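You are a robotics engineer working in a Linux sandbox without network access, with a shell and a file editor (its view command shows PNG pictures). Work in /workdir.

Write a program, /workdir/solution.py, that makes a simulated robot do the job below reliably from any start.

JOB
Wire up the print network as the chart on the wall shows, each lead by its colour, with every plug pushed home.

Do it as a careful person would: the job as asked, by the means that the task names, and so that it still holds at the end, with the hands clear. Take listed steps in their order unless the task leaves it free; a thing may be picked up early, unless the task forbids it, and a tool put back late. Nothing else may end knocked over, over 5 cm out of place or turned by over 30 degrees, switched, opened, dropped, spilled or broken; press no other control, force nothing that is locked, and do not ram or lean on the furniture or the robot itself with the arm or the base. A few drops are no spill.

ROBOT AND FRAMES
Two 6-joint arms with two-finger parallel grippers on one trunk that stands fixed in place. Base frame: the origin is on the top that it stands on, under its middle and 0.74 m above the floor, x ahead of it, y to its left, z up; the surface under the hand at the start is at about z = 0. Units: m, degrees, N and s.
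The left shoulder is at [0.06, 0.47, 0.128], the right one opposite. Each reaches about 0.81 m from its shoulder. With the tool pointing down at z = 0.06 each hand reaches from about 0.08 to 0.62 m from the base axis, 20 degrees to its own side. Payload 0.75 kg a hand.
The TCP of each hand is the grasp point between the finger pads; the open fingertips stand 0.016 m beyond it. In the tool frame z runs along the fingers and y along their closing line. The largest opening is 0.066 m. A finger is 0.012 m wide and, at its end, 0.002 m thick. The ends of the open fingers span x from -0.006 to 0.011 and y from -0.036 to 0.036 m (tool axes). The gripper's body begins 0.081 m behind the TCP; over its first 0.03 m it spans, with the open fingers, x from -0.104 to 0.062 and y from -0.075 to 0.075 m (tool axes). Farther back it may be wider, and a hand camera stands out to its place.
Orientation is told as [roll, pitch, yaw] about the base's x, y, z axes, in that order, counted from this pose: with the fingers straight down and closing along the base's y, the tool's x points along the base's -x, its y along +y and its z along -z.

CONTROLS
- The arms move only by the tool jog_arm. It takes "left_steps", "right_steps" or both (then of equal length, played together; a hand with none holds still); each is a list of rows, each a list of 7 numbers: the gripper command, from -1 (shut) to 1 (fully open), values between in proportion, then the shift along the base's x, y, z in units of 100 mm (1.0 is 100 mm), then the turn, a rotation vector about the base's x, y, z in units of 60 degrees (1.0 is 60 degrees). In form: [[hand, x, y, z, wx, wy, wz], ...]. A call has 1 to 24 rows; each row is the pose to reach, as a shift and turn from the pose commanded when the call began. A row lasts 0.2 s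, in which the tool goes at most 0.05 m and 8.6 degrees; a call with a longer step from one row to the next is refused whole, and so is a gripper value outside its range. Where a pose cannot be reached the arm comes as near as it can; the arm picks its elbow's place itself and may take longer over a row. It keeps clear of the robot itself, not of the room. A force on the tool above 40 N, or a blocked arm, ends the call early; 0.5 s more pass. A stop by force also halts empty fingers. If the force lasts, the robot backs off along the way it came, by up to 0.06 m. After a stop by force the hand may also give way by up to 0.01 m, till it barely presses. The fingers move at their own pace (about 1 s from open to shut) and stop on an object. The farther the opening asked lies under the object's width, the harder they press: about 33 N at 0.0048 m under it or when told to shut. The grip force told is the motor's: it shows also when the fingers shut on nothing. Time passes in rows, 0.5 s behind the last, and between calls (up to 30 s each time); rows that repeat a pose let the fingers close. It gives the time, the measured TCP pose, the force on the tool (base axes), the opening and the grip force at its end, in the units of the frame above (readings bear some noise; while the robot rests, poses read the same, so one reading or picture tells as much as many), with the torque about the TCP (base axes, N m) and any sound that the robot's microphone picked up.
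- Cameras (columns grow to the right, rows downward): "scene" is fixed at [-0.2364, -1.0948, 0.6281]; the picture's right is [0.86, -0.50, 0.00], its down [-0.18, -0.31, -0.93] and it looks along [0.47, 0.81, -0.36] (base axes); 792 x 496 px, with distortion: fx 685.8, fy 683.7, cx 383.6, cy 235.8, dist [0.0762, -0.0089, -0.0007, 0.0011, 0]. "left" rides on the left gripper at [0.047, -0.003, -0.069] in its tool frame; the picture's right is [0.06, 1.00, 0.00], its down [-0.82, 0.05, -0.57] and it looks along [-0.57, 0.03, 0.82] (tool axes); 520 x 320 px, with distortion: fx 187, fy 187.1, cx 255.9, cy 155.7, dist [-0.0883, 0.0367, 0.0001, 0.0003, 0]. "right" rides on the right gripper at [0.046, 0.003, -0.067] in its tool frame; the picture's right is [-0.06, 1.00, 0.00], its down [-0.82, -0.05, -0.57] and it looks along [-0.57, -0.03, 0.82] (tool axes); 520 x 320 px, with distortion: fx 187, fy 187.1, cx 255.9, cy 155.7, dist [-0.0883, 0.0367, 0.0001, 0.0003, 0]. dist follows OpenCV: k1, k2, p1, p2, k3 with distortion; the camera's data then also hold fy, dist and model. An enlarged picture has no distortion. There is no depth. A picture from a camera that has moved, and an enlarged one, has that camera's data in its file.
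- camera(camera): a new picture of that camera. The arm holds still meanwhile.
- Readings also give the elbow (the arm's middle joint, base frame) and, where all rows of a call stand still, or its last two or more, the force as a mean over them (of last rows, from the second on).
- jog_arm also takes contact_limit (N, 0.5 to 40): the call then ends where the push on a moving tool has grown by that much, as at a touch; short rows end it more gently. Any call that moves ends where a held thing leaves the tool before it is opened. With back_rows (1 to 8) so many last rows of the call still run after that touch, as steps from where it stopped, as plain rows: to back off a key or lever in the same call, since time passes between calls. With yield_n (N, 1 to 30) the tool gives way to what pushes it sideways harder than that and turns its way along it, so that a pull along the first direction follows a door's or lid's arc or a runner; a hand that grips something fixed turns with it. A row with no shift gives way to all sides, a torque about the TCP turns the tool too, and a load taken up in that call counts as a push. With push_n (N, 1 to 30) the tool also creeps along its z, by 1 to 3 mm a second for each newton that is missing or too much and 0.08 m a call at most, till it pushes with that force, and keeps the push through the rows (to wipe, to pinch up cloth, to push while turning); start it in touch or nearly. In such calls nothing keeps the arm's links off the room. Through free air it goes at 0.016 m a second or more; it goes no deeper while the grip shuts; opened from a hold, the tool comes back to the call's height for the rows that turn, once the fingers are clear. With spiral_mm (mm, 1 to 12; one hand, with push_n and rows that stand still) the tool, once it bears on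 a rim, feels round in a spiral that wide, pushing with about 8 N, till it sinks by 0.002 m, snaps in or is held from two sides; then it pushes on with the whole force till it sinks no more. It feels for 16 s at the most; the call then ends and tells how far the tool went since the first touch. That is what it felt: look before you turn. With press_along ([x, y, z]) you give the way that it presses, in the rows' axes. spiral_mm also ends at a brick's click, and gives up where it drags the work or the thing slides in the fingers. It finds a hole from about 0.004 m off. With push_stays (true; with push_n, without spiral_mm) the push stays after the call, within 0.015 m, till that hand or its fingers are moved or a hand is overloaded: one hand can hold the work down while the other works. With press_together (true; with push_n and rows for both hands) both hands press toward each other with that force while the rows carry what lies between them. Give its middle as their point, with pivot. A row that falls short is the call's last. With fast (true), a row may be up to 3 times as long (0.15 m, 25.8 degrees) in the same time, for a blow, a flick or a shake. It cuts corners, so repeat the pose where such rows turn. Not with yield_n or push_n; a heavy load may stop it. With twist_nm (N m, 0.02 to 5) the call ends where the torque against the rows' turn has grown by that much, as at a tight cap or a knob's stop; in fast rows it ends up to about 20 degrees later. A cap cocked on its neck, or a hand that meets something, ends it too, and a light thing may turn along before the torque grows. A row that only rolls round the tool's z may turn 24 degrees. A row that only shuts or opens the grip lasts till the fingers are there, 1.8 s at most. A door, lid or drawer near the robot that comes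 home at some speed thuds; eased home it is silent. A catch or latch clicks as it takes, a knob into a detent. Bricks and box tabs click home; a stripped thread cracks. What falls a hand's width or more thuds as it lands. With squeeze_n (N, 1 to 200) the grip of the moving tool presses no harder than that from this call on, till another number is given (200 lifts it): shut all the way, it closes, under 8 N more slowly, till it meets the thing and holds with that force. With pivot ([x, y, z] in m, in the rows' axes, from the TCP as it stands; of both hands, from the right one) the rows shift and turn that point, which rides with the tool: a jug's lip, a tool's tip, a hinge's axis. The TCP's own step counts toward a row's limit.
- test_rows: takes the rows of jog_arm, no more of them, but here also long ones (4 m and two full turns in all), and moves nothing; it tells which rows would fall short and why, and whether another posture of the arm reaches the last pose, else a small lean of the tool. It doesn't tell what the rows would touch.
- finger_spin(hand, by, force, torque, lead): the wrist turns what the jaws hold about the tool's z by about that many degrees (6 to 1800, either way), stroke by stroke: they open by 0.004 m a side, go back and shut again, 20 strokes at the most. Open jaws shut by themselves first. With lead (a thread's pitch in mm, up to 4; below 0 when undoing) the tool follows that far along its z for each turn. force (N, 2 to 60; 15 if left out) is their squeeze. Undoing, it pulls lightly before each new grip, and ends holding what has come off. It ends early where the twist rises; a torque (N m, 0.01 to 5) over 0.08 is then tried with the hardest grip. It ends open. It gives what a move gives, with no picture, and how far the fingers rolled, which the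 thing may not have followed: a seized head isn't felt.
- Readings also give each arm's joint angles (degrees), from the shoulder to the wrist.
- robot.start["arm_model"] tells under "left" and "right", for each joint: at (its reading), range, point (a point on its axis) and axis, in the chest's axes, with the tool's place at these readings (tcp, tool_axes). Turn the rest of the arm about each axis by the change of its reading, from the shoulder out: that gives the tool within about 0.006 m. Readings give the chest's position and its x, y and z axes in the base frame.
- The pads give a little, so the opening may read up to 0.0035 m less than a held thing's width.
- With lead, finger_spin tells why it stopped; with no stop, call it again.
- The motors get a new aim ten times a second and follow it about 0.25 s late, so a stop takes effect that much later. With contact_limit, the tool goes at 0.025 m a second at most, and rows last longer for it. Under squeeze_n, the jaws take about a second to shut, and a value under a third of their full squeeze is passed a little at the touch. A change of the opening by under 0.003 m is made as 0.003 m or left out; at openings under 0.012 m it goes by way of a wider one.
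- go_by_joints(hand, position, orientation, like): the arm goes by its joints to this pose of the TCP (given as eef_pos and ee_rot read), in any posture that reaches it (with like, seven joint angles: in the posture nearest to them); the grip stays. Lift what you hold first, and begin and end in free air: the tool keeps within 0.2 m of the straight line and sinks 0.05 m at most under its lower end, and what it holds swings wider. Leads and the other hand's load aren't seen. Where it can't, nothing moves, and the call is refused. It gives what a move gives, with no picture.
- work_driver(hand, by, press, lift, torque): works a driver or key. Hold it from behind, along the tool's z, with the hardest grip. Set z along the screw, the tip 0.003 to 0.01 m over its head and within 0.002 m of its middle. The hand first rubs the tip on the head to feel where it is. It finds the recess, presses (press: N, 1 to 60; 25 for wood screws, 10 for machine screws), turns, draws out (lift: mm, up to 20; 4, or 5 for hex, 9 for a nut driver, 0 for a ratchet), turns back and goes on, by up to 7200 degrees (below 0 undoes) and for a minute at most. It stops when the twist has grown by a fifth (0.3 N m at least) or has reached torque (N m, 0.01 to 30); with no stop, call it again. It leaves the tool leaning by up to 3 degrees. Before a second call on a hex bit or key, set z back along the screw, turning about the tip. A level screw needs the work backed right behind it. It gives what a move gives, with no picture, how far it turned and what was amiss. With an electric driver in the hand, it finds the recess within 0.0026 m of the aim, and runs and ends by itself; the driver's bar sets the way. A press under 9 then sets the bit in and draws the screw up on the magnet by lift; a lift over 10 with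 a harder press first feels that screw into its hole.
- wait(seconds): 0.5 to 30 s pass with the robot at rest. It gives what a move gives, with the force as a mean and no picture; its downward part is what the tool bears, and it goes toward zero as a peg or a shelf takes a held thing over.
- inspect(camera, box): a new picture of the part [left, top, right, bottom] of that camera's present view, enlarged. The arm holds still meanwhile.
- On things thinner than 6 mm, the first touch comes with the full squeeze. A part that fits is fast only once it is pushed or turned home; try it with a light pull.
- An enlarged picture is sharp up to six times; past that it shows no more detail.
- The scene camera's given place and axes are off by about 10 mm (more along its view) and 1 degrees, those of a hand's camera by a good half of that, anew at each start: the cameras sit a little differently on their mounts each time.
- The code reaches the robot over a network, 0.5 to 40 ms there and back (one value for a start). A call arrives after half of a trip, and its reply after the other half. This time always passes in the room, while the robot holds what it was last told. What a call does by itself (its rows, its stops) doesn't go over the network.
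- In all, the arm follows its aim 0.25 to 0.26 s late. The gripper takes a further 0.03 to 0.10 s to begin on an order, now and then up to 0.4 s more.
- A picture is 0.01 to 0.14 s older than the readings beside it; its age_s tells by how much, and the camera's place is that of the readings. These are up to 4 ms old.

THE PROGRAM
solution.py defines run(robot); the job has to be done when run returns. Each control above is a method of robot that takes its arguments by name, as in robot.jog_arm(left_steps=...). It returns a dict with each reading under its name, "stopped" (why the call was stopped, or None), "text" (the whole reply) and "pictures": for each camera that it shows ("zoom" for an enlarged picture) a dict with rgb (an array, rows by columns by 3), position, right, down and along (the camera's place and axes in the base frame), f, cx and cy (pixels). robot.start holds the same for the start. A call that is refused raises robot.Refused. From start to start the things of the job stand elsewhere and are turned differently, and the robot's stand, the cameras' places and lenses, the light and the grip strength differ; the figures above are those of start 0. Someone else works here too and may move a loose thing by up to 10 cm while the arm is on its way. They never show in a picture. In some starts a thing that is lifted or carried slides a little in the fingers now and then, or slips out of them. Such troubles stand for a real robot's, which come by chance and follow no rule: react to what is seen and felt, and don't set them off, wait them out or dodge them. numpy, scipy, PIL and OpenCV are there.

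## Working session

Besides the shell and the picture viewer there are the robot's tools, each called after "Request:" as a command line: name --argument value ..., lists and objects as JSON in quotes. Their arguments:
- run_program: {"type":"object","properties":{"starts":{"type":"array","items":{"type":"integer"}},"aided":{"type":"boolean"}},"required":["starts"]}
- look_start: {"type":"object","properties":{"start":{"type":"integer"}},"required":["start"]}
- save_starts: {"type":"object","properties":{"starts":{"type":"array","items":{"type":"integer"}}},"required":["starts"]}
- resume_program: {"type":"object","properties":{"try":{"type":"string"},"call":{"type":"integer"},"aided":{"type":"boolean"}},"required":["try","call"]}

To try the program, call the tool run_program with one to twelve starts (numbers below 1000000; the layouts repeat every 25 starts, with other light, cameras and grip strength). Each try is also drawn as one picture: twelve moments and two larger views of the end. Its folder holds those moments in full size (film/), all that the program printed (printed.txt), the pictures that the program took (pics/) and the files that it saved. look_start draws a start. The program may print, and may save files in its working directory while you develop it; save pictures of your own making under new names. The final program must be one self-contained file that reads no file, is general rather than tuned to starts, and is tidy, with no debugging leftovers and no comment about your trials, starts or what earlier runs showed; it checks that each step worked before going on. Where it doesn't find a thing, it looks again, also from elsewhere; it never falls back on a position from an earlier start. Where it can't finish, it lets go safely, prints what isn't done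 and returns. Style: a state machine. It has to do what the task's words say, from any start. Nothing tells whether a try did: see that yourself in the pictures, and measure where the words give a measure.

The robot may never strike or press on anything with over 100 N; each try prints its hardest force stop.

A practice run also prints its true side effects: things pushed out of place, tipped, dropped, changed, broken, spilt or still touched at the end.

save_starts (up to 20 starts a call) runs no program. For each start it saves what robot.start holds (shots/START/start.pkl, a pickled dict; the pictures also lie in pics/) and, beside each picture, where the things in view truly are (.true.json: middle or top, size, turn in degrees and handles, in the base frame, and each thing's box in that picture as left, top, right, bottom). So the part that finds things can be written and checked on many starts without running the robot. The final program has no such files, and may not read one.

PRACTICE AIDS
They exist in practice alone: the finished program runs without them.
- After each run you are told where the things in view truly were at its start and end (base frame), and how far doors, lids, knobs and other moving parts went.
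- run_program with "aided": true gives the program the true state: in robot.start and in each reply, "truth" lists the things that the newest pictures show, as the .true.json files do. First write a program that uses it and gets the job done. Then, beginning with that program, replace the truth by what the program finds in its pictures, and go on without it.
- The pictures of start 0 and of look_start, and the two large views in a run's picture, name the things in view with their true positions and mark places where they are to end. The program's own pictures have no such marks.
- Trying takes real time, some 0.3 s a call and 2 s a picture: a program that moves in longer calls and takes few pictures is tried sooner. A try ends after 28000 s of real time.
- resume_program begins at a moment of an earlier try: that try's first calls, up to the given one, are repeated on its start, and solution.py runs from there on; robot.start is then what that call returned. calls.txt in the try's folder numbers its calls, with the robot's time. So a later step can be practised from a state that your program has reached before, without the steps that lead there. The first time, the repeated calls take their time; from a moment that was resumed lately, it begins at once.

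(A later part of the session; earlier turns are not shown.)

```bash
cd /workdir && cat cfg.json && ls src && wc -l src/* && awk 'length>118 {print FILENAME": "FNR": "length}' src/*.py; grep -n "DBG\|print(" src/*.py; cat build.py; cat shim.py
```

```text
{"resume":["047_start30",221],"calls":290,"exec":"x7.py","state":"untwist"}
10_geom.py
20_font.py
30_row.py
35_fingers.py
40_plugs.py
45_chart.py
50_arm.py
70_job.py
   171 src/10_geom.py
    47 src/20_font.py
   208 src/30_row.py
    52 src/35_fingers.py
   371 src/40_plugs.py
    37 src/45_chart.py
   402 src/50_arm.py
   773 src/70_job.py
  2061 total
src/50_arm.py: 275: 120
src/50_arm.py: 401: 121
src/70_job.py: 332: 144
src/70_job.py: 335: 129
src/70_job.py: 346: 122
src/70_job.py: 374: 132
src/70_job.py: 379: 129
src/70_job.py: 401: 123
src/70_job.py: 561: 121
src/70_job.py:166:        print(f"{state.__name__}{f' ({task.socket.name})' if task else ''}: {trouble}")
src/70_job.py:764:                print(f"Not done: no {self.wiring.get(socket, 'known')} plug is home in {socket.name}.")
import glob,sys
def core(): return ''.join(open(f).read() for f in sorted(glob.glob('/workdir/src/*.py')))
if __name__=='__main__':
    s=core(); open('/workdir/core.py','w').write(s)
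    if len(sys.argv)>1:
        open('/workdir/solution.py','w').write(s if sys.argv[1]=='final' else s+'\n\n'+''.join(open(a).read() for a in sys.argv[1:]))
# ---- development shim: logging and checkpoints
import pickle,traceback,os,sys,json,copy
np.set_printoptions(precision=1,suppress=True,linewidth=200)
_CFG=json.load(open('/workdir/cfg.json'))
_U=np.r_[[1e3]*3,[1/DEG]*3]; _LOG=[]; _S=dict(calls=0,state='',job=None); _F=None
def _p(*a): print(*a,file=_F,flush=True)
def _e(T): return np.r_[T[:3,3]*1e3,Rotation.from_matrix(T[:3,:3]).as_euler('xyz',degrees=True)]
class _Robot:
    def __init__(s,r): s.r=r; s.start=r.start; s.Refused=r.Refused
    def __getattr__(s,n):
        f=getattr(s.r,n)
        def g(**k):
            _S['calls']+=1; r=f(**k); _S['t']=r.get('t',_S.get('t')); return r
        return g
def _wrap(cls,name,after):
    f=getattr(cls,name)
    def g(s,*a,**k):
        r=f(s,*a,**k); after(s,r,*a,**k); return r
    setattr(cls,name,g)
def _look(a,V,*x,**k):
    P=V.picture; t=_S['job'].task
    _LOG.append(dict(rgb=np.uint8(P.rgb),f=P.f,cx=P.centre[0],cy=P.centre[1],right=[1,0,0],down=[0,1,0],along=[0,0,1],position=[0,0,0],tag=_S['state'],hand=a.hand,cam=a.camera,tool=a.tool,gap=a.gap,tic=a.calibration.tool_in_camera,row=a.calibration.row(),fits=[],seated=[SOCKETS.index(s) for s in _S['job'].seated],
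        task=t and dict(colour=t.colour,kind=t.kind,held=t.held,plug=t.plug.pose,socket=t.socket and SOCKETS.index(t.socket)),truth=a.reply.get('truth')))
    _p('    pic',len(_LOG)-1,'marks',V.landmarks,_S.pop('loc',''))
_wrap(Arm,'look',_look)
def _loc(s,r,P,prior,S,h):
    d=between(prior,r[0]); _S['loc']='%d %s chi %.0f'%(len(r[2]),d*_U,d@np.linalg.solve(S,d))
_wrap(Fronts,'locate',_loc)
def _ref(V,r,colour,kind,*a,**k):
    if _LOG: _LOG[-1]['fits'].append((colour,kind,r))
_wrap(View,'refine',_ref)
_MOVES=[]
_play0=Arm.play
def _play1(a,aims,*x,**k):
    q0,a0=a.joints,a.aim
    try: r=_play0(a,aims,*x,**k)
    except Setback: _play(a,'x',aims); raise
    _MOVES.append(dict(hand=a.hand,state=_S['state'],q0=q0,a0=a0,aims=np.array(aims),q=a.joints,stopped=r,k=k,fr=a.friction,F=a.reading('force'),call=_S['calls'])); return r
Arm.play=_play1
def _play(a,r,aims,touching=False,**k):
    t=_S['job'].task; h=a.hand
    ex=[l.replace('the commanded pose is now the measured one','').replace('tool went since the first touch','went') for l in a.reply['text'].split('\n') if l and not l.startswith(('left_','right_','chest','t:','left joints','right joints','stops so far'))]
    if _S['state']=='grasp' and not r: _p('    #%d err'%_S['calls'],between(_S['job'].grasp_pose(),a.tool)[:3]*1e3,'F',a.reading('force'),'gap %.1f'%(a.gap*1e3),' '.join(ex)[:200]); return
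    if _S['state'] in ('align','enter','push','withdraw') or r or ex or _S['state'] in _CFG.get('trace',()):
        pos='tip %s'%_e(a.tool@t.held@frame(origin=(BODY/2+t.shape.nose_length,0,0))).__sub__(np.r_[t.socket.pose[:3,3]*1e3,0,0,0]) if t and t.held is not None and t.socket else 'tool %s'%(a.tool[:3,3]*1e3)
        _p('    #%d'%_S['calls'],pos,'F',a.reading('force'),'gap %.1f'%(a.gap*1e3),' '.join(ex)[:230])
_wrap(Arm,'play',_play)
_wrap(Job,'find_held',lambda j,r,*a,**k:_p('    held',_e(frame(tilted(j.task.tilt))@r[0]),'%.2f was %.2f'%r[1:],_e(frame(tilted(j.task.tilt))@j.task.held)[[0,2,4]],'gap %.1f'%(j.task.arm.gap*1e3),j.task.arm.reading('grasp_force')))
_wrap(Job,'find_in_socket',lambda j,r,v,s:_p('    INSOCKET',s.name,'yaw %.0f out %.1f score %.2f'%(heading(r.pose)/DEG,-apply(r.pose,[BODY/2,0,0])[0]*1e3,r.score)))
def _fc(v,r,*a,**k): _LOG[-1]['cord']=r; _p('    cord',' '.join('%.0f'%(9*x[1]) for x in r))
_wrap(View,'follow_cord',_fc)
def _cg(j,r,v): _LOG[-1]['grip']=r[1]; _LOG[-1]['pull']=r[2]; _p('    cordgrasp',r[0].hand,_e(r[1]@frame(tilted(0).T)),'pull',r[2]*1e3)
_wrap(Job,'plan_drag',_cg)
def _ld(j,r,v): _LOG[-1]['land']=r[:2]; _S['land']=' RUNUP %.0f/%.0f/%.2f'%(between(j.grasp_pose(),r[0])[:3]@j.task.backward*1e3,r[1]*1e3,r[2]); _S['land']='' if _S['land'].startswith(' RUNUP 0/26/0.0') else _S['land']
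_wrap(Job,'landing',_ld)
_wrap(Job,'shut_at',lambda j,r,g:_p('    descended',between(g,j.task.arm.tool)[:3]*1e3,'gap %.1f'%(j.task.arm.gap*1e3)) if _S['state']=='take_cord' else 0)
_wrap(Job,'handy_spot',lambda j,r,*a:_p('    spot',_e(r)[[0,1,5]]))
_wrap(Job,'after_setback',lambda j,r,s,t:_p('  !! SETBACK',s.__name__,j.task and j.task.socket.name,type(t).__name__,str(t)[:150],'->',r and r.__name__))
_ff=fit_fingers
def fit_fingers(*a): r=_ff(*a); _p('    fingers %.2f'%r[1]); return r
_tc=terminal_colours
def terminal_colours(*a): r=_tc(*a); _p('    chart',' '.join(r)); return r
def _name(s): return getattr(s,'__name__',None)
def _dump(job,state):
    for a in (job.left,job.right): a.robot,a._r=None,a.reply; a.reply={k:v for k,v in a.reply.items() if k!='pictures'}
    tr,job.troubles=job.troubles,None
    try: b=_pk(job)
    finally:
        job.troubles=tr
        for a in (job.left,job.right): a.robot=_S['robot']; a.reply=a.__dict__.pop('_r')
    open('ck/%d.pkl'%_S['calls'],'wb').write(pickle.dumps((b,state)))
def _pk(job):
    import io
    class Pk(pickle.Pickler):
        def persistent_id(s,o):
            if isinstance(o,Socket): return ('S',SOCKETS.index(o))
            if isinstance(o,type) and o.__name__ in globals() and globals()[o.__name__] is o and o.__module__==Job.__module__: return ('C',o.__name__)
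        def reducer_override(s,o):
            if type(o).__module__==Job.__module__ and not isinstance(o,type) and hasattr(o,'__dict__') and not callable(o):
                return object.__new__,(type(o),),{k:v for k,v in o.__dict__.items() if k!='_r'}
            return NotImplemented
    f=io.BytesIO(); Pk(f).dump(job); return f.getvalue()
def _unpk(b):
    import io
    class Un(pickle.Unpickler):
        def persistent_load(s,i): return SOCKETS[i[1]] if i[0]=='S' else globals()[i[1]]
    return Un(io.BytesIO(b)).load()
class _Done(BaseException): pass
def _step(job,state):
    n=_name(state); _S['state']=n; t=job.task
    if n=='choose' and len(job.seated)>=_CFG.get('limit',99) or n==_CFG.get('until') or _S['calls']>_CFG.get('calls',1200): raise _Done
    if n in('approach','take_cord'): _p('==',t.colour,t.socket and t.socket.name,t.arm.hand,t.tilt,'INDIRECT-CORD' if n=='take_cord' else '' if t.direct else 'INDIRECT',_e(t.plug.pose),'%.2f'%t.plug.score)
    if n=='choose': _p('  loose',' '.join('%s(%s)'%(c[:3],';'.join('%.0f,%.0f,%.0f,%.1f'%(*_e(p.pose)[[0,1,5]],p.score) for p in v)) for c,v in job.loose.items() if v))
    _p('  %s #%d t=%s'%(n,_S['calls'],_S.get('t')),_S.pop('land',''))
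    if n=='approach' and _CFG.get('dragall') and not job.setbacks[t.socket]: t.by_cord=True; return job.take_cord
    _dump(job,n); return state()
if hasattr(Job,'step'): Job.step=lambda j,s:_step(j,s)
def run(robot):
    global _F
    _F=open('log.txt','w'); os.makedirs('ck',exist_ok=True); R=_S['robot']=_Robot(robot)
    try:
        if not robot.start['t']: job=_S['job']=Job(R); state=job.choose
        else:
            d,c=_CFG['resume']; b,n=pickle.load(open(f'/workdir/runs/{d}/ck/{c}.pkl','rb')); job=_S['job']=_unpk(b); _S['calls']=c
            for k,v in Job(_Robot(type('R',(),dict(start=pickle.load(open('/workdir/shots/0/start.pkl','rb')),Refused=None))())).__dict__.items(): job.__dict__.setdefault(k,v)
            for a in (job.left,job.right): a.robot=R
            job.troubles=Setback,robot.Refused
            state=getattr(job,_CFG.get('state',n))
        for s in SOCKETS: job.rolls[s]+=_CFG.get('rolls',0)
        if 'exec' in _CFG: exec(open('/workdir/'+_CFG['exec']).read(),dict(globals(),job=job))
        else: job.run(state)
    except _Done: pass
    except Exception: traceback.print_exc(file=_F)
    _p('END',_S.get('t'),_S['calls'],'seated',len(job.seated),'checked',len(job.checked)); pickle.dump((_LOG,{}),open('pics.pkl','wb')); pickle.dump(_MOVES,open('moves.pkl','wb'))
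```

```bash
cd /workdir && cat src/70_job.py | sed -n 1,420p
```

```text
# ---------------------------------------------------------------------------------------------
# The job
# ---------------------------------------------------------------------------------------------

WIDE, NEAR, CLOSE = 320, 260, 220       # widths of the enlarged pictures, in the camera's pixels
OPENING = 26 * MM                       # wide enough for a plug, narrow enough for its neighbours
NARROW = 15 * MM                        # for a cord
SHUT = 3 * MM
HOVER = 45 * MM
GLIDE = 1.5 * MM                        # fingertips that slide forward any lower dig into the table
GRIPS = np.array([4, 4, 0, 7]) * MM    # grasp points behind a plug's middle, for one try after another
TILTS = (30, 30, 40, 25)                # of the hand, likewise
AIMS = np.array([0.7, 0.7, 2.7, -1.3]) * MM         # heights above a socket's middle, likewise
AXIS = np.array([0, 0.6]) * MM          # where the tip is reckoned to be when it slides in freely
PUSHES = ((10, 0, 0), (17, 0, 0), (18, 2, 0), (18, -2, 0), (18, 0, 1.5), (18, 0, -1.5),     # N, pitch, yaw
          (23, 3, 0), (23, -3, 0), (23, 0, 2.5), (23, 0, -2.5), (27, 1.5, 0), (27, -1.5, 0))
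MOST_SETBACKS = 14                      # for one socket, or for all that belongs to no socket
MOST_SEARCHES = 8                       # for one lead
SURVEY = [(-0.11, y) for y in (-0.38, -0.16, 0.06, 0.27)]


def backed(tool, distance):
    return tool @ frame(origin=(0, 0, -distance))


def home(socket):
    """The pose of a plug that is pushed home."""
    return shifted(socket.pose, [-BODY / 2 - 2 * MM, 0, 0])


def leaning(socket):
    """The pose of a plug that has come out and hangs by its tip."""
    return socket.pose @ frame(turn([0, -25 * DEG, 0])) @ frame(origin=-SHAPES[socket.kind].tip)


def grasp_for(plug, kind, tilt, behind=GRIPS[0]):
    """The tool's pose for taking a plug, on the table or in a socket, down to its underside."""
    height = SHAPES[kind].height / 2
    level = frame(turn([0, 0, heading(plug)]), [*plug[:2, 3], height if plug[2, 3] < 0.03 else plug[2, 3]])
    reach = -(hand_points(0)[:4] @ tilted(tilt).T)[:, 2].min()
    return level @ frame(tilted(tilt), [-behind, 0, reach + 1.2 * MM - height])


def crowding(tool, sockets):
    """From 0 to 1: how much the plugs in these sockets are in the way of the open fingers."""
    spines = [apply(home(socket), SPINE - [15 * MM, 0, 0]) for socket in sockets]
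    return ramp(min((finger_distance(tool, OPENING, spine) for spine in spines), default=1), 12 * MM, 0)


@dataclass
class Task:
    """One plug on its way into one socket."""
    colour: str
    socket: Socket
    plug: Plug
    arm: Arm
    tilt: float
    direct: bool = True         # if not, it first has to be laid down somewhere handier
    by_cord: bool = False       # the fingers can't get at it where it is
    latched: bool = False       # it has snapped in before and was only drawn out a little, so it won't snap again
    landing: tuple = None       # the pose and the opening at which the fingers come down
    pull: np.ndarray = None     # on its cord
    held: np.ndarray = None     # its pose in the tool's frame
    entries: int = 0

    @property
    def kind(self):
        return self.socket.kind

    @property
    def shape(self):
        return SHAPES[self.kind]

    @property
    def gripped(self):
        return self.arm.opening == 0 and self.shape.height - 3 * MM < self.arm.gap < self.shape.width + 1.5 * MM

    @property
    def on_its_side(self):
        """Whether the fingers, whose pads give a little, hold the plug by its top and its underside."""
        return self.kind != "dc" and self.arm.gap < self.shape.height - 0.45 * MM

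    @property
    def shade(self):
        """The name of the colour that the plug shows between the fingers."""
        return f"shaded {self.colour}" if self.colour in ("grey", "blue") else self.colour

    @property
    def snapped(self):
        return "snap" in self.arm.heard

    @property
    def backward(self):
        """The level direction from the plug, as it was last seen, toward its cord."""
        return -unit(self.plug.pose[:3, 0] * [1, 1, 0])

    @property
    def tip_in_tool(self):
        return apply(self.held, self.shape.tip)

    @property
    def tip(self):
        """Where the plug's tip is, from the middle of the socket's mouth."""
        return apply(self.arm.tool, self.tip_in_tool) - self.socket.pose[:3, 3]

    def tool_at(self, depth, aside=(0, 0), pitch=0, yaw=0):
        """The tool's pose at which the plug's tip is this deep in its socket."""
        tip = self.socket.pose @ frame(turn([0, pitch * DEG, yaw * DEG]), [depth, *aside])
        return tip @ frame(origin=-self.shape.tip) @ inverse(self.held)

    def grounded(self, tool):
        """This pose of the tool, raised or lowered until the plug or a fingertip is just above the table."""
        plug = apply(tool @ self.held, np.vstack([self.shape.body, self.shape.nose]))
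        lowest = min(plug[:, 2].min() - 2 * MM, apply(tool, hand_points(0)[:4])[:, 2].min() - 3.2 * MM)
        return shifted(tool, [0, 0, -lowest])

    def check_grip(self):
        if not self.gripped:
            raise Setback("the fingers don't hold the plug")

    def is_well_held(self):
        """Whether the fingers have the middle of the plug's body, so that a push won't turn it in them."""
        fingertips = apply(inverse(self.held), hand_points(0)[:4])
        pitch = np.arcsin((tilted(self.tilt) @ self.held[:3, 0])[2])
        return -7 * MM < fingertips[:, 0].mean() < 10 * MM and fingertips[:, 2].min() < 0 and abs(pitch) < 14 * DEG

    def press(self, force, pitch=0, yaw=0):
        goal = self.tool_at(self.tip[0] + np.sign(force) * MM, self.tip[1:], pitch, yaw)
        return self.arm.press(goal, self.tip_in_tool, force)


class Job:
    """The state machine. Each state is a method that returns the next state, or None at the end."""

    def __init__(self, robot):
        self.troubles = Setback, robot.Refused
        self.left, self.right = Arm(robot, "left"), Arm(robot, "right")
        self.working = None
        self.calibrated = []
        self.wiring = {}                                    # socket: colour
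        self.loose = {colour: [] for colour in COLOURS}     # the plugs on the table
        self.proud = {}                                     # socket: a plug that is in it, but not home
        self.seated = set()
        self.checked = set()
        self.setbacks = Counter()
        self.failed_checks = Counter()
        self.searches = Counter()
        self.refusals = Counter()                           # times that no hold on a cord was found
        self.rolls = Counter()
        self.task = None

    def run(self, state):
        while state is not None:
            try:
                state = self.step(state)
            except self.troubles as trouble:
                state = self.after_setback(state, trouble)

    def step(self, state):
        return state()

    def after_setback(self, state, trouble):
        task = self.task
        print(f"{state.__name__}{f' ({task.socket.name})' if task else ''}: {trouble}")
        if state == self.finish:
            return None
        self.setbacks[task and task.socket] += 1
        if self.setbacks[None] > MOST_SETBACKS:
            return self.finish
        if task is None or state == self.release:
            self.task = None
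            return self.choose
        lost = task.arm.gap < 2 * MM
        if lost and state in (self.enter, self.push, self.withdraw):
            self.proud[task.socket] = Plug(home(task.socket), 0)
        if lost or task.held is None or state == self.put_down:
            return self.release
        return self.withdraw if state in (self.enter, self.push) else self.put_down

    # Looking

    def park(self, arm):
        arm.travel(inverse(arm.calibration.row()) @ frame(tilted(0), [0.34, 0.42 * arm.side, 0.21]))

    def use(self, arm):
        if self.working is not arm:
            self.park(self.left if arm is self.right else self.right)
            self.working = arm
        return arm

    def look(self, target, width, held=(), sockets=()):
        """A view from where the working arm is. It shows no plugged-in plug but those in `sockets`."""
        def hulls(among):
            return [hull for socket in among for hull in SHAPES[socket.kind].hulls(home(socket))]

        return self.working.look(target, width, hulls({*self.seated, *self.proud} - {*sockets}),
                                 [*held, *hulls(sockets)])

    def face(self, target, distance, below, tilts, yaws=(0, 20, -20, 40, -40)):
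        """Turns a hand's camera on the target. Returns whether an arm could."""
        arms = [self.left, self.right] if target[1] > -0.06 else [self.right, self.left]
        if abs(target[1] + 0.06) < 0.08:
            arms.sort(key=lambda arm: arm is not self.working)
        for arm in arms:
            pose = arm.viewpoint(target, distance, below, tilts, yaws)
            if pose is not None:
                with suppress(Unreachable):
                    self.use(arm).travel(pose, FULL_GAP)
                    return True
        return False

    def open_sockets(self, colour):
        return [socket for socket in SOCKETS
                if self.wiring[socket] == colour and socket not in self.seated and socket not in self.proud]

    def missing(self):
        """The open sockets of the leads that have a plug whose place is not known."""
        return [socket for colour, plugs in self.loose.items() for socket in self.open_sockets(colour)
                if len(plugs) < len(self.open_sockets(colour)) and self.setbacks[socket] < MOST_SETBACKS]

    def note_plugs(self, view, colour):
        """Brings the list of a colour's loose plugs up to date, and returns the ones in view."""
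        sockets = self.open_sockets(colour)
        least = 0.35 if all(self.searches[socket] < 4 for socket in sockets) else 0.22
        seen = view.loose_plugs(colour, sockets[0].kind, least)[:len(sockets)] if sockets else []
        kept = [plug for plug in self.loose[colour] if not view.shows_plug(plug.pose)
                and all(separation(plug.pose, other.pose) > 12 * MM for other in seen)]
        self.loose[colour] = sorted(seen + kept, key=lambda plug: -plug.score - 0.25 * (plug in seen))[:len(sockets)]
        return seen

    def look_at_table(self, x, y, distances=(0.33, 0.28), yaws=(0, 20, -20, 40, -40)):
        if any(self.face(np.array([x, y, 0]), distance, 24, (10, 0, -10, 20), yaws) for distance in distances):
            view = self.look(np.array([x + 0.02, y, 0]), WIDE)
            for colour in COLOURS:
                self.note_plugs(view, colour)

    def look_at_held(self):
        expected = self.task.arm.tool @ self.task.held
        return self.look(apply(expected, [5 * MM, 0, 5 * MM]), CLOSE, held=self.task.shape.hulls(expected))

    def find_held(self, pitches, reach):
        """Fits the plug in the hand to a new picture. Returns its pose in the tool's frame, how well
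        that matches, and how well the pose known so far matches."""
        task, arm, view = self.task, self.task.arm, self.look_at_held()
        expected = arm.tool @ task.held
        poses = [expected @ frame(turn([0, pitch * DEG, 0])) for pitch in pitches]
        shifts = grid(np.arange(-reach, reach + 1), [0], np.arange(-reach, reach + 1)) * MM @ expected[:3, :3].T
        lead = task.shade, task.kind
        start, best = view.best_match(*lead, poses, shifts)
        near, score = view.best_match(*lead, poses[:1], shifts[np.abs(shifts).max(axis=1) < 3.5 * MM])
        start, prior = (near, expected) if score > best - 0.08 else (start, start)
        pose = view.refine(*lead, start, prior, spread(np.array([2, 0.4, 1.5]), np.array([0.7, 2.5, 0.7])))
        return inverse(arm.tool) @ pose, view.match(*lead, pose)[0], view.match(*lead, expected)[0]

    def find_in_socket(self, view, socket):
        colour = self.wiring[socket]
        poses = [socket.pose @ frame(turn([0, 0, yaw * DEG])) @ inverse(socket.pose) @ home(socket)
                 for yaw in (0, 6, -6, 12, -12, 19, -19)]
        start, _ = view.best_match(colour, socket.kind, poses, grid(np.arange(-12, 3.1, 0.5), [0], [0]) * MM)
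        pose = view.refine(colour, socket.kind, start, start, spread(np.array([2, 0.7, 0.3]), 1))
        return Plug(pose, view.match(colour, socket.kind, pose)[0])

    # Planning

    def way(self, plug, socket):
        """The arm and the tilt that best take a plug at this pose to a socket, or None."""
        options, liked = [], TILTS[self.setbacks[socket] % len(TILTS)]
        for arm in (self.left, self.right):
            for tilt in sorted(range(15, 51, 5), key=lambda tilt: abs(tilt - liked - 1)):
                end = grasp_for(home(socket), socket.kind, tilt)
                ease = arm.ease_at(end, OPENING)
                if ease > 0.3:
                    ease = min(ease, 0.3 + arm.ease_at(shifted(end, [-0.05, 0, 0.02]), OPENING))
                if ease > 0.3:
                    ease = min(ease, 0.2 + self.ease_of_pick(arm, plug, socket.kind, tilt))
                if ease > 0.3:
                    options.append((ease - abs(tilt - liked) / 60 + 0.1 * (arm is self.working), arm, tilt))
                if ease >= 1:
                    break
        return max(options, key=lambda option: option[0])[1:] if options else None

    def ease_of_pick(self, arm, plug, kind, tilt):
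        grasp = grasp_for(plug, kind, tilt)
        return min(1 - 0.8 * crowding(grasp, self.seated),
                   *(arm.ease_at(pose, OPENING) for pose in (grasp, backed(grasp, HOVER))))

    def cord_from(self, socket, plug=None):
        """About where the cord hangs and lies, as far as it rests on this plug being in this socket."""
        colour = self.wiring[socket]
        seated = [home(other) for other in self.seated - {socket} if self.wiring[other] == colour]
        loose = [other.pose for other in self.loose[colour] if other is not plug]
        course = cord_course(home(socket), [*seated, *loose, home(socket)][0])
        return np.vstack([apply(home(socket), SPINE)[:, :2], course if seated else course[:len(course) // 2]])

    def handy_spot(self, task, near, room=0.09):
        """A free place near a point, with so much room before it, from which a plug can go to its socket."""
        others = [plug.pose for plugs in self.loose.values() for plug in plugs]
        cords = [self.cord_from(socket) for socket in self.seated]
        spots = [frame(turn([0, 0, yaw * DEG]), [x, near[1] + y, task.shape.height / 2])
                 for x, y, yaw in grid(np.arange(-room, -0.2, -0.03), np.arange(-0.15, 0.16, 0.015), [0, 20, -20])]

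        def cost(spot):
            taken = sum(ramp(separation(spot, other), 0.035, 0.015) for other in others)
            taken += max((ramp(distance_to_grip(cord, spot), 0.035, 0.012) for cord in cords), default=0)
            taken += ramp(separation(spot, task.plug.pose), 0.025, 0.01) / 3
            return taken + 3 * abs(spot[1, 3] - near[1]) + abs(spot[0, 3] + 0.1) + abs(heading(spot)) / 5

        for spot in sorted(spots, key=cost):
            if self.ease_of_pick(task.arm, spot, task.kind, task.tilt) > 0.3 and self.way(spot, task.socket):
                return spot
        raise Setback("no place to lay the plug down")

    def task_for(self, plug, socket):
        colour, way = self.wiring[socket], self.way(plug.pose, socket)
        if socket in self.proud:
            return way and Task(colour, socket, plug, *way, by_cord=plug.pose[2, 0] > 0.3,
                                latched=self.failed_checks[socket] in (1, 3))
        picks = ((self.ease_of_pick(arm, plug.pose, socket.kind, tilt) - abs(tilt - 15) / 100, arm, tilt)
                 for arm in (self.left, self.right) for tilt in range(-20, 61, 10))
        arm, tilt = way or max(picks, key=lambda pick: pick[0])[1:]
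        under = any(distance_to_grip(self.cord_from(other), plug.pose) < 0.011
                    for other in self.seated if self.wiring[other] == colour)
        awkward = self.ease_of_pick(arm, plug.pose, socket.kind, tilt) < 0.21 or self.setbacks[socket] % 5 == 4
        return Task(colour, socket, plug, arm, tilt, direct=bool(way) and not under, by_cord=awkward)

    def cost(self, plug, socket):
        """Low for what is best done now. A plugged-in lead hangs over what lies before its socket."""
        colour = self.wiring[socket]
        cost = abs(plug.pose[1, 3] - socket.y) - 0.3 * (len(self.open_sockets(colour)) == 1)
        cost += 0.5 * max(0, self.setbacks[socket] - 2) + self.refusals[socket] + 2 * (len(self.loose[colour]) < len(self.open_sockets(colour)))
        cord = self.cord_from(socket, plug)
        for other in (other.pose for plugs in self.loose.values() for other in plugs if other is not plug):
            cost += 2 * ramp(distance_to_grip(cord, other), 0.035, 0.012) + crowding(grasp_for(other, socket.kind, 35), [socket])
        return cost

    def pairs(self):
        """The plugs that are not home yet, each with its socket, the most pressing first."""
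        pairs = []
        for colour, plugs in self.loose.items():
            sockets, plugs = self.open_sockets(colour), sorted(plugs, key=lambda plug: -plug.pose[1, 3])
            if len(plugs) == 1:
                sockets.sort(key=lambda socket: abs(socket.y - plugs[0].pose[1, 3]))
            pairs += zip(plugs, sockets)
        pairs = [(plug, socket) for socket, plug in self.proud.items()] + sorted(pairs, key=lambda pair: self.cost(*pair))
        return [(plug, socket) for plug, socket in pairs if self.setbacks[socket] < MOST_SETBACKS]

    # States

    def choose(self):
        if len(self.calibrated) < 2:
            return self.calibrate
        if not self.wiring:
            return self.read_chart
        for arm in (self.left, self.right):
            if "pop" in arm.heard and self.seated - self.checked:
                return self.check
            arm.heard.clear()
        searches = min((self.searches[socket] for socket in self.missing()), default=MOST_SEARCHES)
        for plug, socket in self.pairs() if searches > 1 else ():
            self.task = self.task_for(plug, socket)
            if self.task is not None:
                return self.take_cord if self.task.by_cord else self.approach
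        if searches < MOST_SEARCHES:
            return self.search
        return self.check if self.seated - self.checked else self.finish

    def calibrate(self):
        """Finds where one hand's camera sits, and where the row is as that arm reads it."""
        arm = self.use(self.right if self.calibrated else self.left)
        calibration, tries = arm.calibration, self.setbacks[None]
        base = inverse(calibration.row())
        arm.travel(base @ frame(tilted(-10, 15 * (tries % 3) * arm.side), [0.30 - 0.02 * (tries % 4), 0.22 * arm.side, 0.17]), 0.03)
        tool, share = fit_fingers(arm.picture(arm.tool[:3, 3], NEAR), arm.gap, arm.stated_mount)
        if share < 0.6 - 0.05 * tries:
            raise Setback("the fingers' outline does not match")
        calibration.tool_in_camera, calibration.camera_in_tool = tool, inverse(tool)
        arm.travel(base @ frame(tilted(25), [0.33 - 0.02 * (tries % 2), (0.15 + 0.04 * (tries % 3)) * arm.side, 0.17]), FULL_GAP)
        if not self.look(apply(arm.camera, [0, -0.02, 0.1]), NEAR).landmarks:
            raise Setback("the devices are not in view")
        inner, outer = (0, 0.23) if arm is self.left else (-0.17, -0.43)
        landmarks = []
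        for y, distance, tilts, yaws in ((inner, 0.16, (35, 25, 45), (0, 15, 30)), (outer, 0.17, (15, 25), (-15, 0)),
                                         (inner, 0.2, (25, 35, 15), (15, 30, 0))):
            pose = arm.viewpoint(np.array([0, y, 0.05]), distance, 3, tilts, yaws)
            if pose is not None:
                arm.travel(pose)
                landmarks.append(self.look(np.array([0, y, 0.04]), NEAR).landmarks)
        if sum(count > 300 for count in landmarks) < 2:
            arm.calibration = Calibration(arm.kinematics, arm.stated_mount)
            raise Setback("the fronts do not match")
        self.calibrated.append(arm)
        return self.choose

    def read_chart(self):
        """Each hand reads its half of the chart, counting from its own end."""
        half, tries, colours = len(SOCKETS) // 2, self.setbacks[None], {}
        for arm, y in ((self.right, -0.27), (self.left, 0.15)):
            target = np.array([WALL, y + 0.03 * arm.side * (tries % 3), 0.33 + 0.04 * (0, 1, -1)[tries // 3 % 3]])
            poses = (arm.viewpoint(target, distance, 22, (75, 70, 65, 60, 55), (0, 15)) for distance in (0.41, 0.37, 0.33))
            pose = next((pose for pose in poses if pose is not None), None)
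            if pose is None:
                raise Unreachable("no view of the chart")
            self.use(arm).travel(pose, FULL_GAP)
            view = self.look(target, WIDE)
            colours[arm] = terminal_colours(view.picture, view.camera)
        colours = colours[self.left][:half] + colours[self.right][-half:]
        if not is_wiring(colours):
            raise Setback(f"the chart reads as {colours}")
        self.wiring = dict(zip(SOCKETS, colours))
        return self.survey

    def survey(self):
        for spot in SURVEY[::-1]:
            self.look_at_table(*spot)
        return self.choose

    def search(self):
        """Looks for a missing plug from other places and sides, outward from its socket."""
```

```bash
cd /workdir && cat src/70_job.py | sed -n 420,780p
```

```text
        """Looks for a missing plug from other places and sides, outward from its socket."""
        socket = min(self.missing(), key=lambda socket: self.searches[socket])
        yaws = np.roll((0, 25, -25, 40, -40), -self.searches[socket])
        self.searches.update(self.open_sockets(self.wiring[socket]))
        spots = sorted(grid([-0.07, -0.18, -0.28], [0, 0.13, -0.13, 0.26, -0.26]),
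                       key=lambda spot: np.hypot(spot[0] + 0.1, spot[1]))
        for x, y in spots:
            if socket in self.missing() and -0.56 < socket.y + y < 0.45:
                self.look_at_table(x, socket.y + y, (0.25,), yaws)
        return self.choose

    def grasp_pose(self):
        task = self.task
        least = (task.tilt - 33) * MM / 4       # keeps leaning fingers short of the plug's nose
        behind = max(least, GRIPS[self.setbacks[task.socket] % len(GRIPS)])
        return grasp_for(task.plug.pose, task.kind, task.tilt, behind)

    def landing(self, view):
        """Where and how wide open the fingers come down so as to keep cords out, and the clutter there."""
        task, goal = self.task, self.grasp_pose()
        others = [(shifted(goal, task.backward * distance), OPENING) for distance in (0.012, 0.024)]
        others += [(grasp_for(point, task.kind, task.tilt, 8 * MM), NARROW)
                   for point, shown in view.follow_cord(task.colour, task.plug.pose, 4) if shown > 0.4]
        for tilt in (task.tilt, 42):
            ahead = grasp_for(task.plug.pose, task.kind, tilt, -task.shape.tip[0] - 0.01)
            tips = apply(ahead, hand_points(0)[:4])
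            if view.shows(tips).all() and tips[:, 0].max() < -0.012 and crowding(ahead, self.seated) < 0.5:
                others.append((ahead, SHUT))
        others = [(pose, opening) for pose, opening in others if task.arm.reaches(pose, backed(pose, HOVER / 2))]
        options = [(pose, opening, view.clutter(task.colour, pose, opening, 16 * MM))
                   for pose, opening in [(goal, OPENING), *others]]
        return min(options, key=lambda option: option[2] + 6 * np.linalg.norm(between(goal, option[0])[:3]))

    def approach(self):
        """Brings the open hand over the plug and makes sure, from close by, how it lies."""
        task, arm = self.task, self.use(self.task.arm)
        self.checked.clear()
        hover = backed(self.grasp_pose(), HOVER)
        arm.opening = OPENING
        arm.travel(arm.first_reachable(shifted(hover, [0, 0, 0.04]), hover))
        for _ in range(3):
            arm.move(backed(self.grasp_pose(), HOVER), rest=1)
            was = task.plug.pose
            view = self.look(was[:3, 3], NEAR, sockets={task.socket} & {*self.proud})
            if task.socket in self.proud:
                seen = [plug for plug in [self.find_in_socket(view, task.socket)] if plug.score > 0.3]
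            else:
                seen = self.note_plugs(view, task.colour)
            task.plug = min(seen, key=lambda plug: np.linalg.norm(plug.pose[:3, 3] - was[:3, 3]), default=task.plug)
            change = between(was, task.plug.pose)
            change = max(np.linalg.norm(change[:2]) / (10 * MM), abs(change[5]) / (12 * DEG))
            if not seen or change > 3:
                break
            if change < 1 and task.socket in self.proud:
                task.landing = self.grasp_pose(), OPENING
                return self.grasp
            if change < 1:
                *task.landing, clutter = self.landing(view)
                return self.take_cord if clutter > 0.45 and self.setbacks[task.socket] < 2 else self.grasp
        self.proud.pop(task.socket, None)
        raise Setback("the plug is not where it was")

    def descend(self, pose):
        """Moves the open fingers to a pose by the table. Returns how near they are: below 1 is well."""
        arm = self.task.arm
        arm.move(pose, stride=0.014, rest=1)
        error = between(arm.tool, pose)[:3]
        if np.linalg.norm(error / [11 * MM, 11 * MM, 6.5 * MM]) > 1:
            raise Setback("something is in the hand's way")
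        return np.linalg.norm(error / [3.5 * MM, 3.5 * MM, 1.8 * MM])

    def shut_at(self, pose):
        for _ in range(3):
            error = self.descend(pose)
            if error < 1:
                break
        if error > 3:
            raise Setback("the fingers don't get down to the table")
        self.task.arm.grip(0)

    def grasp(self):
        """Comes down where no cord is, and slides to the plug, so that other cords stay outside."""
        task, arm, goal = self.task, self.task.arm, self.grasp_pose()
        landing, arm.opening = task.landing
        if np.allclose(landing, goal):
            self.descend(backed(goal, 18 * MM))
        else:
            arm.move(arm.first_reachable(*(backed(landing, HOVER * share) for share in (1, 0.75, 0.5))), rest=2)
            self.descend(backed(landing, 18 * MM))
            self.descend(shifted(landing, [0, 0, GLIDE]))
            arm.grip(OPENING)
            self.descend(shifted(goal, [0, 0, GLIDE]))
        self.shut_at(goal)
        if task.socket in self.proud and not task.gripped:
            self.proud[task.socket] = Plug(leaning(task.socket), 0)
        task.check_grip()
        held = inverse(arm.tool) @ task.plug.pose
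        axis = unit(held[:3, 0] * [1, 0, 1])
        task.held = frame(np.column_stack([axis, [0, 1, 0], np.cross(axis, [0, 1, 0])]), held[:3, 3] * [1, 0, 1])
        self.loose[task.colour] = [plug for plug in self.loose[task.colour] if plug is not task.plug]
        return self.push if self.proud.pop(task.socket, None) else self.lift

    def lift(self):
        """Draws the plug back from under cords and plugged-in plugs before it goes up."""
        task, arm = self.task, self.task.arm
        start = arm.tool
        side = self.look_at_held().caught_side(task.colour, task.kind, start @ task.held)
        if side and self.setbacks[task.socket] < 5:
            away = np.cross([0, 0, side], task.backward) * 0.022
            arm.move(shifted(start, [0, 0, 2 * MM]), shifted(start, away + [0, 0, MM]), stride=0.012)
            task.plug, task.held = Plug(shifted(task.plug.pose, away), 0), None
            raise Setback("a cord is caught between the fingers")
        back = task.backward * np.clip(start[0, 3] + 0.09, 0 if side else 0.035, 0.07)
        high = arm.first_reachable(*(shifted(start, back * share + [0, 0, 0.055]) for share in (1, 0.6, 0.3)),
                                   backed(start, HOVER))
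        low = shifted(high, [0, 0, start[2, 3] + 0.01 - high[2, 3]])
        arm.move(shifted(start, [0, 0, 0.006]), low, high, stride=0.015)
        task.check_grip()
        return self.untwist if task.on_its_side else self.examine if task.direct else self.put_down

    def pulls(self, view, point, bearable):
        """The short pulls on the cord at a point that hardly touch other leads, each with a cost."""
        task = self.task
        hand = grasp_for(point, task.kind, 20, 8 * MM)
        for bend, length in grid([0, 30, -30, 60, -60], [0.03, 0.045, 0.06]):
            pull = turn([0, 0, heading(point) + bend * DEG]) @ [-length, 0, 0]
            path = [shifted(hand, pull * share) for share in np.linspace(0, 1, 6)[1:]]
            swept = max(view.intrusion(task.colour, pose, SHUT, cord_height(pose)) for pose in path)
            if swept < bearable:
                end = trailed(task.plug.pose, point[:3, 3], pull)
                pick = grasp_for(end, task.kind, 30)
                hindered = view.intrusion(task.colour, pick, OPENING + 8 * MM, cord_height(pick)) \
                    + crowding(pick, self.seated) + ramp(abs(heading(end)), 40 * DEG, 100 * DEG) \
                    + ramp(end[0, 3], -0.18, -0.24)
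                yield swept + 0.6 * hindered + abs(bend) / 400 + 2 * abs(length - 0.045), pull

    def plan_drag(self, view):
        """The arm, its hold on the cord and the pull that best draw the plug into the open."""
        task, options = self.task, []
        bearable = 0.25 + 0.1 * self.refusals[task.socket]
        for index, (point, shown) in enumerate(view.follow_cord(task.colour, task.plug.pose, 23)):
            pulls = sorted(self.pulls(view, point, bearable + 0.25), key=lambda pull: pull[0])[:3] if shown > 0.4 else ()
            for tilt in (30, 15, 45, 0) if pulls else ():
                hold = shifted(grasp_for(point, task.kind, tilt, 8 * MM), [0, 0, -1.2 * MM])
                clutter = view.clutter(task.colour, hold, NARROW, cord_height(hold))
                cost = 2 * clutter + crowding(shifted(hold, [0.015, 0, 0]), self.seated) - shown \
                    + 60 * point[2, 3] + 0.04 * index + abs(tilt - 25) / 150
                options += [(cost + more + 0.2 * (arm is not task.arm), arm, hold, pull)
                            for (more, pull), arm in product(pulls, (self.left, self.right)) if clutter < bearable]
        for _, arm, hold, pull in sorted(options, key=lambda option: option[0]):
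            if arm.reaches(hold, backed(hold, HOVER), shifted(hold, pull)):
                return arm, hold, pull
        self.refusals[task.socket] += 1
        raise Setback("no place to take the cord")

    def take_cord(self):
        """Looks from the side that shows the cord apart from its other end, then takes it."""
        task = self.task
        self.checked.clear()
        self.proud.pop(task.socket, None)
        ends = [other.y for other in self.seated if self.wiring[other] == task.colour]
        target = apply(task.plug.pose, [-0.065, 0, 0])
        aside = np.array([0, sum(np.copysign(0.05, target[1] - y) for y in ends), 0])
        if not any(self.face(target + shift, 0.21, 16, (0, 10, -10, 20)) for shift in (aside, 0)):
            raise Unreachable("no view of the cord")
        view = self.look(target, WIDE)
        seen = [plug for plug in self.note_plugs(view, task.colour) if separation(plug.pose, task.plug.pose) < 8 * MM]
        task.plug = seen[0] if seen and task.plug.pose[2, 0] < 0.3 else task.plug
        task.arm, hold, task.pull = self.plan_drag(view)
        arm = self.use(task.arm)
        arm.travel(arm.first_reachable(backed(hold, 2 * HOVER), backed(hold, HOVER)), NARROW)
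        self.descend(backed(hold, 18 * MM))
        self.shut_at(hold)
        if not 1.2 * MM < arm.gap < 4 * MM:
            raise Setback("the fingers don't hold the cord alone")
        return self.drag

    def drag(self):
        """Draws the plug along the table to where it can be taken."""
        task, arm = self.task, self.task.arm
        self.loose[task.colour] = [plug for plug in self.loose[task.colour] if plug is not task.plug]
        start = shifted(arm.tool, [0, 0, 3 * MM])
        arm.move(start, shifted(start, task.pull), stride=0.012, rest=1)
        task.plug = Plug(shifted(task.plug.pose, task.pull), 0)
        self.setbacks[task.socket] += 1
        return self.release

    def examine(self):
        """Measures how the plug sits in the fingers, before its socket and against the bare table."""
        task, arm = self.task, self.task.arm
        before = task.tool_at(-0.08, (0, 0.018))
        dipped = [moved(before, np.array([0, 0, 0, 0, dip * DEG, 0])) for dip in (22, 29, 36, 14, 7)]
        arm.travel(arm.first_reachable(*dipped, task.tool_at(-0.05, (0, 0.018))))
        task.check_grip()
        held, score, _ = self.find_held((0, -4, 4, -8, 8, -13, 13, -19, 19, -26, 26), 9)
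        if score < 0.4:
            raise Setback("the plug does not show between the fingers")
        task.held = held
        if not task.is_well_held() or arm.ease_at(task.tool_at(task.shape.nose_length), OPENING) < 0:
            raise Setback("the plug has slid too far in the fingers")
        return self.align

    def align(self):
        """Brings the tip to the socket along the camera's line of sight, where a picture errs least."""
        task, arm = self.task, self.task.arm
        sight = (task.tool_at(0) @ inverse(arm.calibration.tool_in_camera))[:3, 3] - task.socket.pose[:3, 3]
        reach = unit(task.socket.pose[:2, 3] - arm.shoulder[:2])
        skid = 2 * MM * reach[0] * reach[1]         # an arm that pushes at a slant slides toward its own line

        def aside(depth):
            return sight[1:] / sight[0] * depth + [-skid, AIMS[task.entries]]

        arm.travel(task.tool_at(-0.04, aside(-0.04)))
        arm.move(task.tool_at(-14 * MM, aside(-14 * MM)), stride=0.009, rest=1)
        task.check_grip()
        _, score, before = self.find_held((0, -4, 4, -8, 8, -13, 13), 6)
        if score > max(0.65, before + 0.2) and not task.entries:        # it seems to have slid on the way
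            task.entries += 1
            arm.move(task.tool_at(-0.04, aside(-0.04)))
            return self.examine
        for _ in range(8):
            depth = task.tip[0]
            if depth > -1.5 * MM or (depth > -3.5 * MM and np.linalg.norm(task.tip[1:] - aside(-MM)) < 0.8 * MM):
                break
            depth = min(0.55 * depth, -2 * MM)
            arm.edge_forward(task.tool_at(depth, aside(depth)), task.tip_in_tool)
        return self.enter

    def enter(self):
        task, arm = self.task, self.task.arm
        arm.heard.discard("snap")
        sank = arm.feel_for_hole(4 if task.entries else 3)
        task.check_grip()
        entered = (sank or task.tip[0] > 3 * MM) and np.linalg.norm(task.tip[1:]) < 6 * MM
        return self.push if entered or task.snapped else self.withdraw

    def push(self):
        """Pushes harder and harder, rocking the plug so that it can't jam, until it snaps home."""
        task, arm = self.task, self.task.arm
        start = task.tip
        for count, push in enumerate(PUSHES[:6] if task.latched else PUSHES):
            slid = np.abs(task.tip - start) > np.array([11, 4.5, 4.5]) * MM
            askew = count > 3 and np.linalg.norm(task.tip[1:] - AXIS) > 2 * MM
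            if task.snapped or slid.any() or askew or not task.gripped or task.press(*push):
                break
        arm.relax()
        if not (task.snapped or task.latched):
            return self.withdraw
        self.seated.add(task.socket)
        return self.release

    def withdraw(self):
        """Pulls the plug out for another try. One that sticks is let go, to be gripped anew."""
        task, arm = self.task, self.task.arm
        free, task.latched = max(3 * MM, task.tip[0] - 4 * MM), False
        for force in (-9, -16, -24):
            task.press(force)
            if task.tip[0] < free:
                break
        else:
            arm.relax()
            self.proud[task.socket] = Plug(home(task.socket), 0)
            self.setbacks[task.socket] += 1
            return self.release
        arm.move(task.tool_at(-0.04, (0, 0.01)), stride=0.012)
        task.check_grip()
        task.entries += 1
        if task.entries < len(AIMS):
            return self.examine
        self.setbacks[task.socket] += 1
        return self.put_down

    def put_down(self):
        task, arm = self.task, self.task.arm
        spot = self.handy_spot(task, arm.tool[:3, 3])
        goal = task.grounded(spot @ inverse(task.held))
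        if not arm.reaches(goal, backed(goal, HOVER)):
            goal = task.grounded(grasp_for(spot, task.kind, task.tilt))
        arm.travel(backed(goal, HOVER))
        arm.move(goal, stride=0.012, rest=1)
        task.plug = Plug(spot, 0)
        self.setbacks[task.socket] += not task.direct
        return self.release

    def untwist(self):
        """Lets go of a plug that its cord has rolled over, wide to one side of its lead's other end."""
        task, arm = self.task, self.task.arm
        others = [socket.y for socket in self.seated if self.wiring[socket] == task.colour]
        others += [plug.pose[1, 3] for plug in self.loose[task.colour]] + [task.socket.y]
        side = np.sign(task.plug.pose[1, 3] - others[0]) * -(-1) ** self.rolls[task.socket]
        self.rolls[task.socket] += 1
        self.setbacks[task.socket] += 1
        spot = self.handy_spot(task, [0, others[0] + side * 0.15], 0.15)
        goal = shifted(task.grounded(grasp_for(spot, task.kind, task.tilt)), [0, 0, 0.012])
        arm.travel(shifted(goal, [0, 0, 0.04]))
        arm.move(goal, stride=0.012, rest=1)
        task.plug = Plug(spot, 0)
        return self.release

    def release(self):
        """Lets go and backs away, then looks how the plugs lie that this may have moved."""
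        task, arm = self.task, self.task.arm
        poses = [task.socket.pose, *(plug.pose for plug in self.loose[task.colour])]
        if task.socket not in self.seated:
            poses = [arm.tool, task.plug.pose]
        x, y = np.mean([pose[:2, 3] for pose in poses], axis=0)
        arm.grip(OPENING)
        clear = arm.first_reachable(backed(arm.tool, 0.035), shifted(arm.tool, [0, 0, 0.03]), arm.tool)
        high = arm.first_reachable(shifted(clear, [-0.02, 0, 0.04]), shifted(clear, [0, 0, 0.03]), clear)
        arm.move(clear, high, stride=0.015)
        self.task = None
        if self.open_sockets(task.colour):
            self.look_at_table(min(x, -0.11), y)
        return self.choose

    def check(self):
        """Looks from above whether the plugs of a few neighbouring sockets are home."""
        waiting = sorted(self.seated - self.checked, key=lambda socket: -socket.y)
        sockets = [socket for socket in waiting if waiting[0].y - socket.y < 0.14]
        target = np.array([-0.02, (sockets[0].y + sockets[-1].y) / 2, SOCKET_HEIGHT * MM])
        sightings = {socket: [] for socket in sockets}
        for distance, tilts in ((0.2, (0, 10, -10, 20)), (0.17, (15, 25, 5))):
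            if self.face(target, distance, 16, tilts):
                view = self.look(target, NEAR, sockets=sockets)
                for socket in sockets:
                    plug = self.find_in_socket(view, socket)
                    sightings[socket].append(plug)
                    gap = -apply(plug.pose, [BODY / 2, 0, 0])[0]
                    if plug.score > 0.3 and gap < (1.9 + 0.4 * min(self.failed_checks[socket], 2)) * MM:
                        self.checked.add(socket)
            if self.checked.issuperset(sockets):
                break
        for socket in set(sockets) - self.checked:
            self.seated.remove(socket)
            self.setbacks[socket] += 1
            self.failed_checks[socket] += 1
            plug = max(sightings[socket], key=lambda plug: plug.score, default=None)
            if plug and plug.score > 0.3:
                self.proud[socket] = plug
        return self.choose

    def finish(self):
        for socket in SOCKETS:
            if socket not in self.checked:
                print(f"Not done: no {self.wiring.get(socket, 'known')} plug is home in {socket.name}.")
        for arm in (self.left, self.right):
            if arm.opening < OPENING:
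                arm.grip(OPENING)
            self.park(arm)


def run(robot):
    job = Job(robot)
    job.run(job.choose)
```

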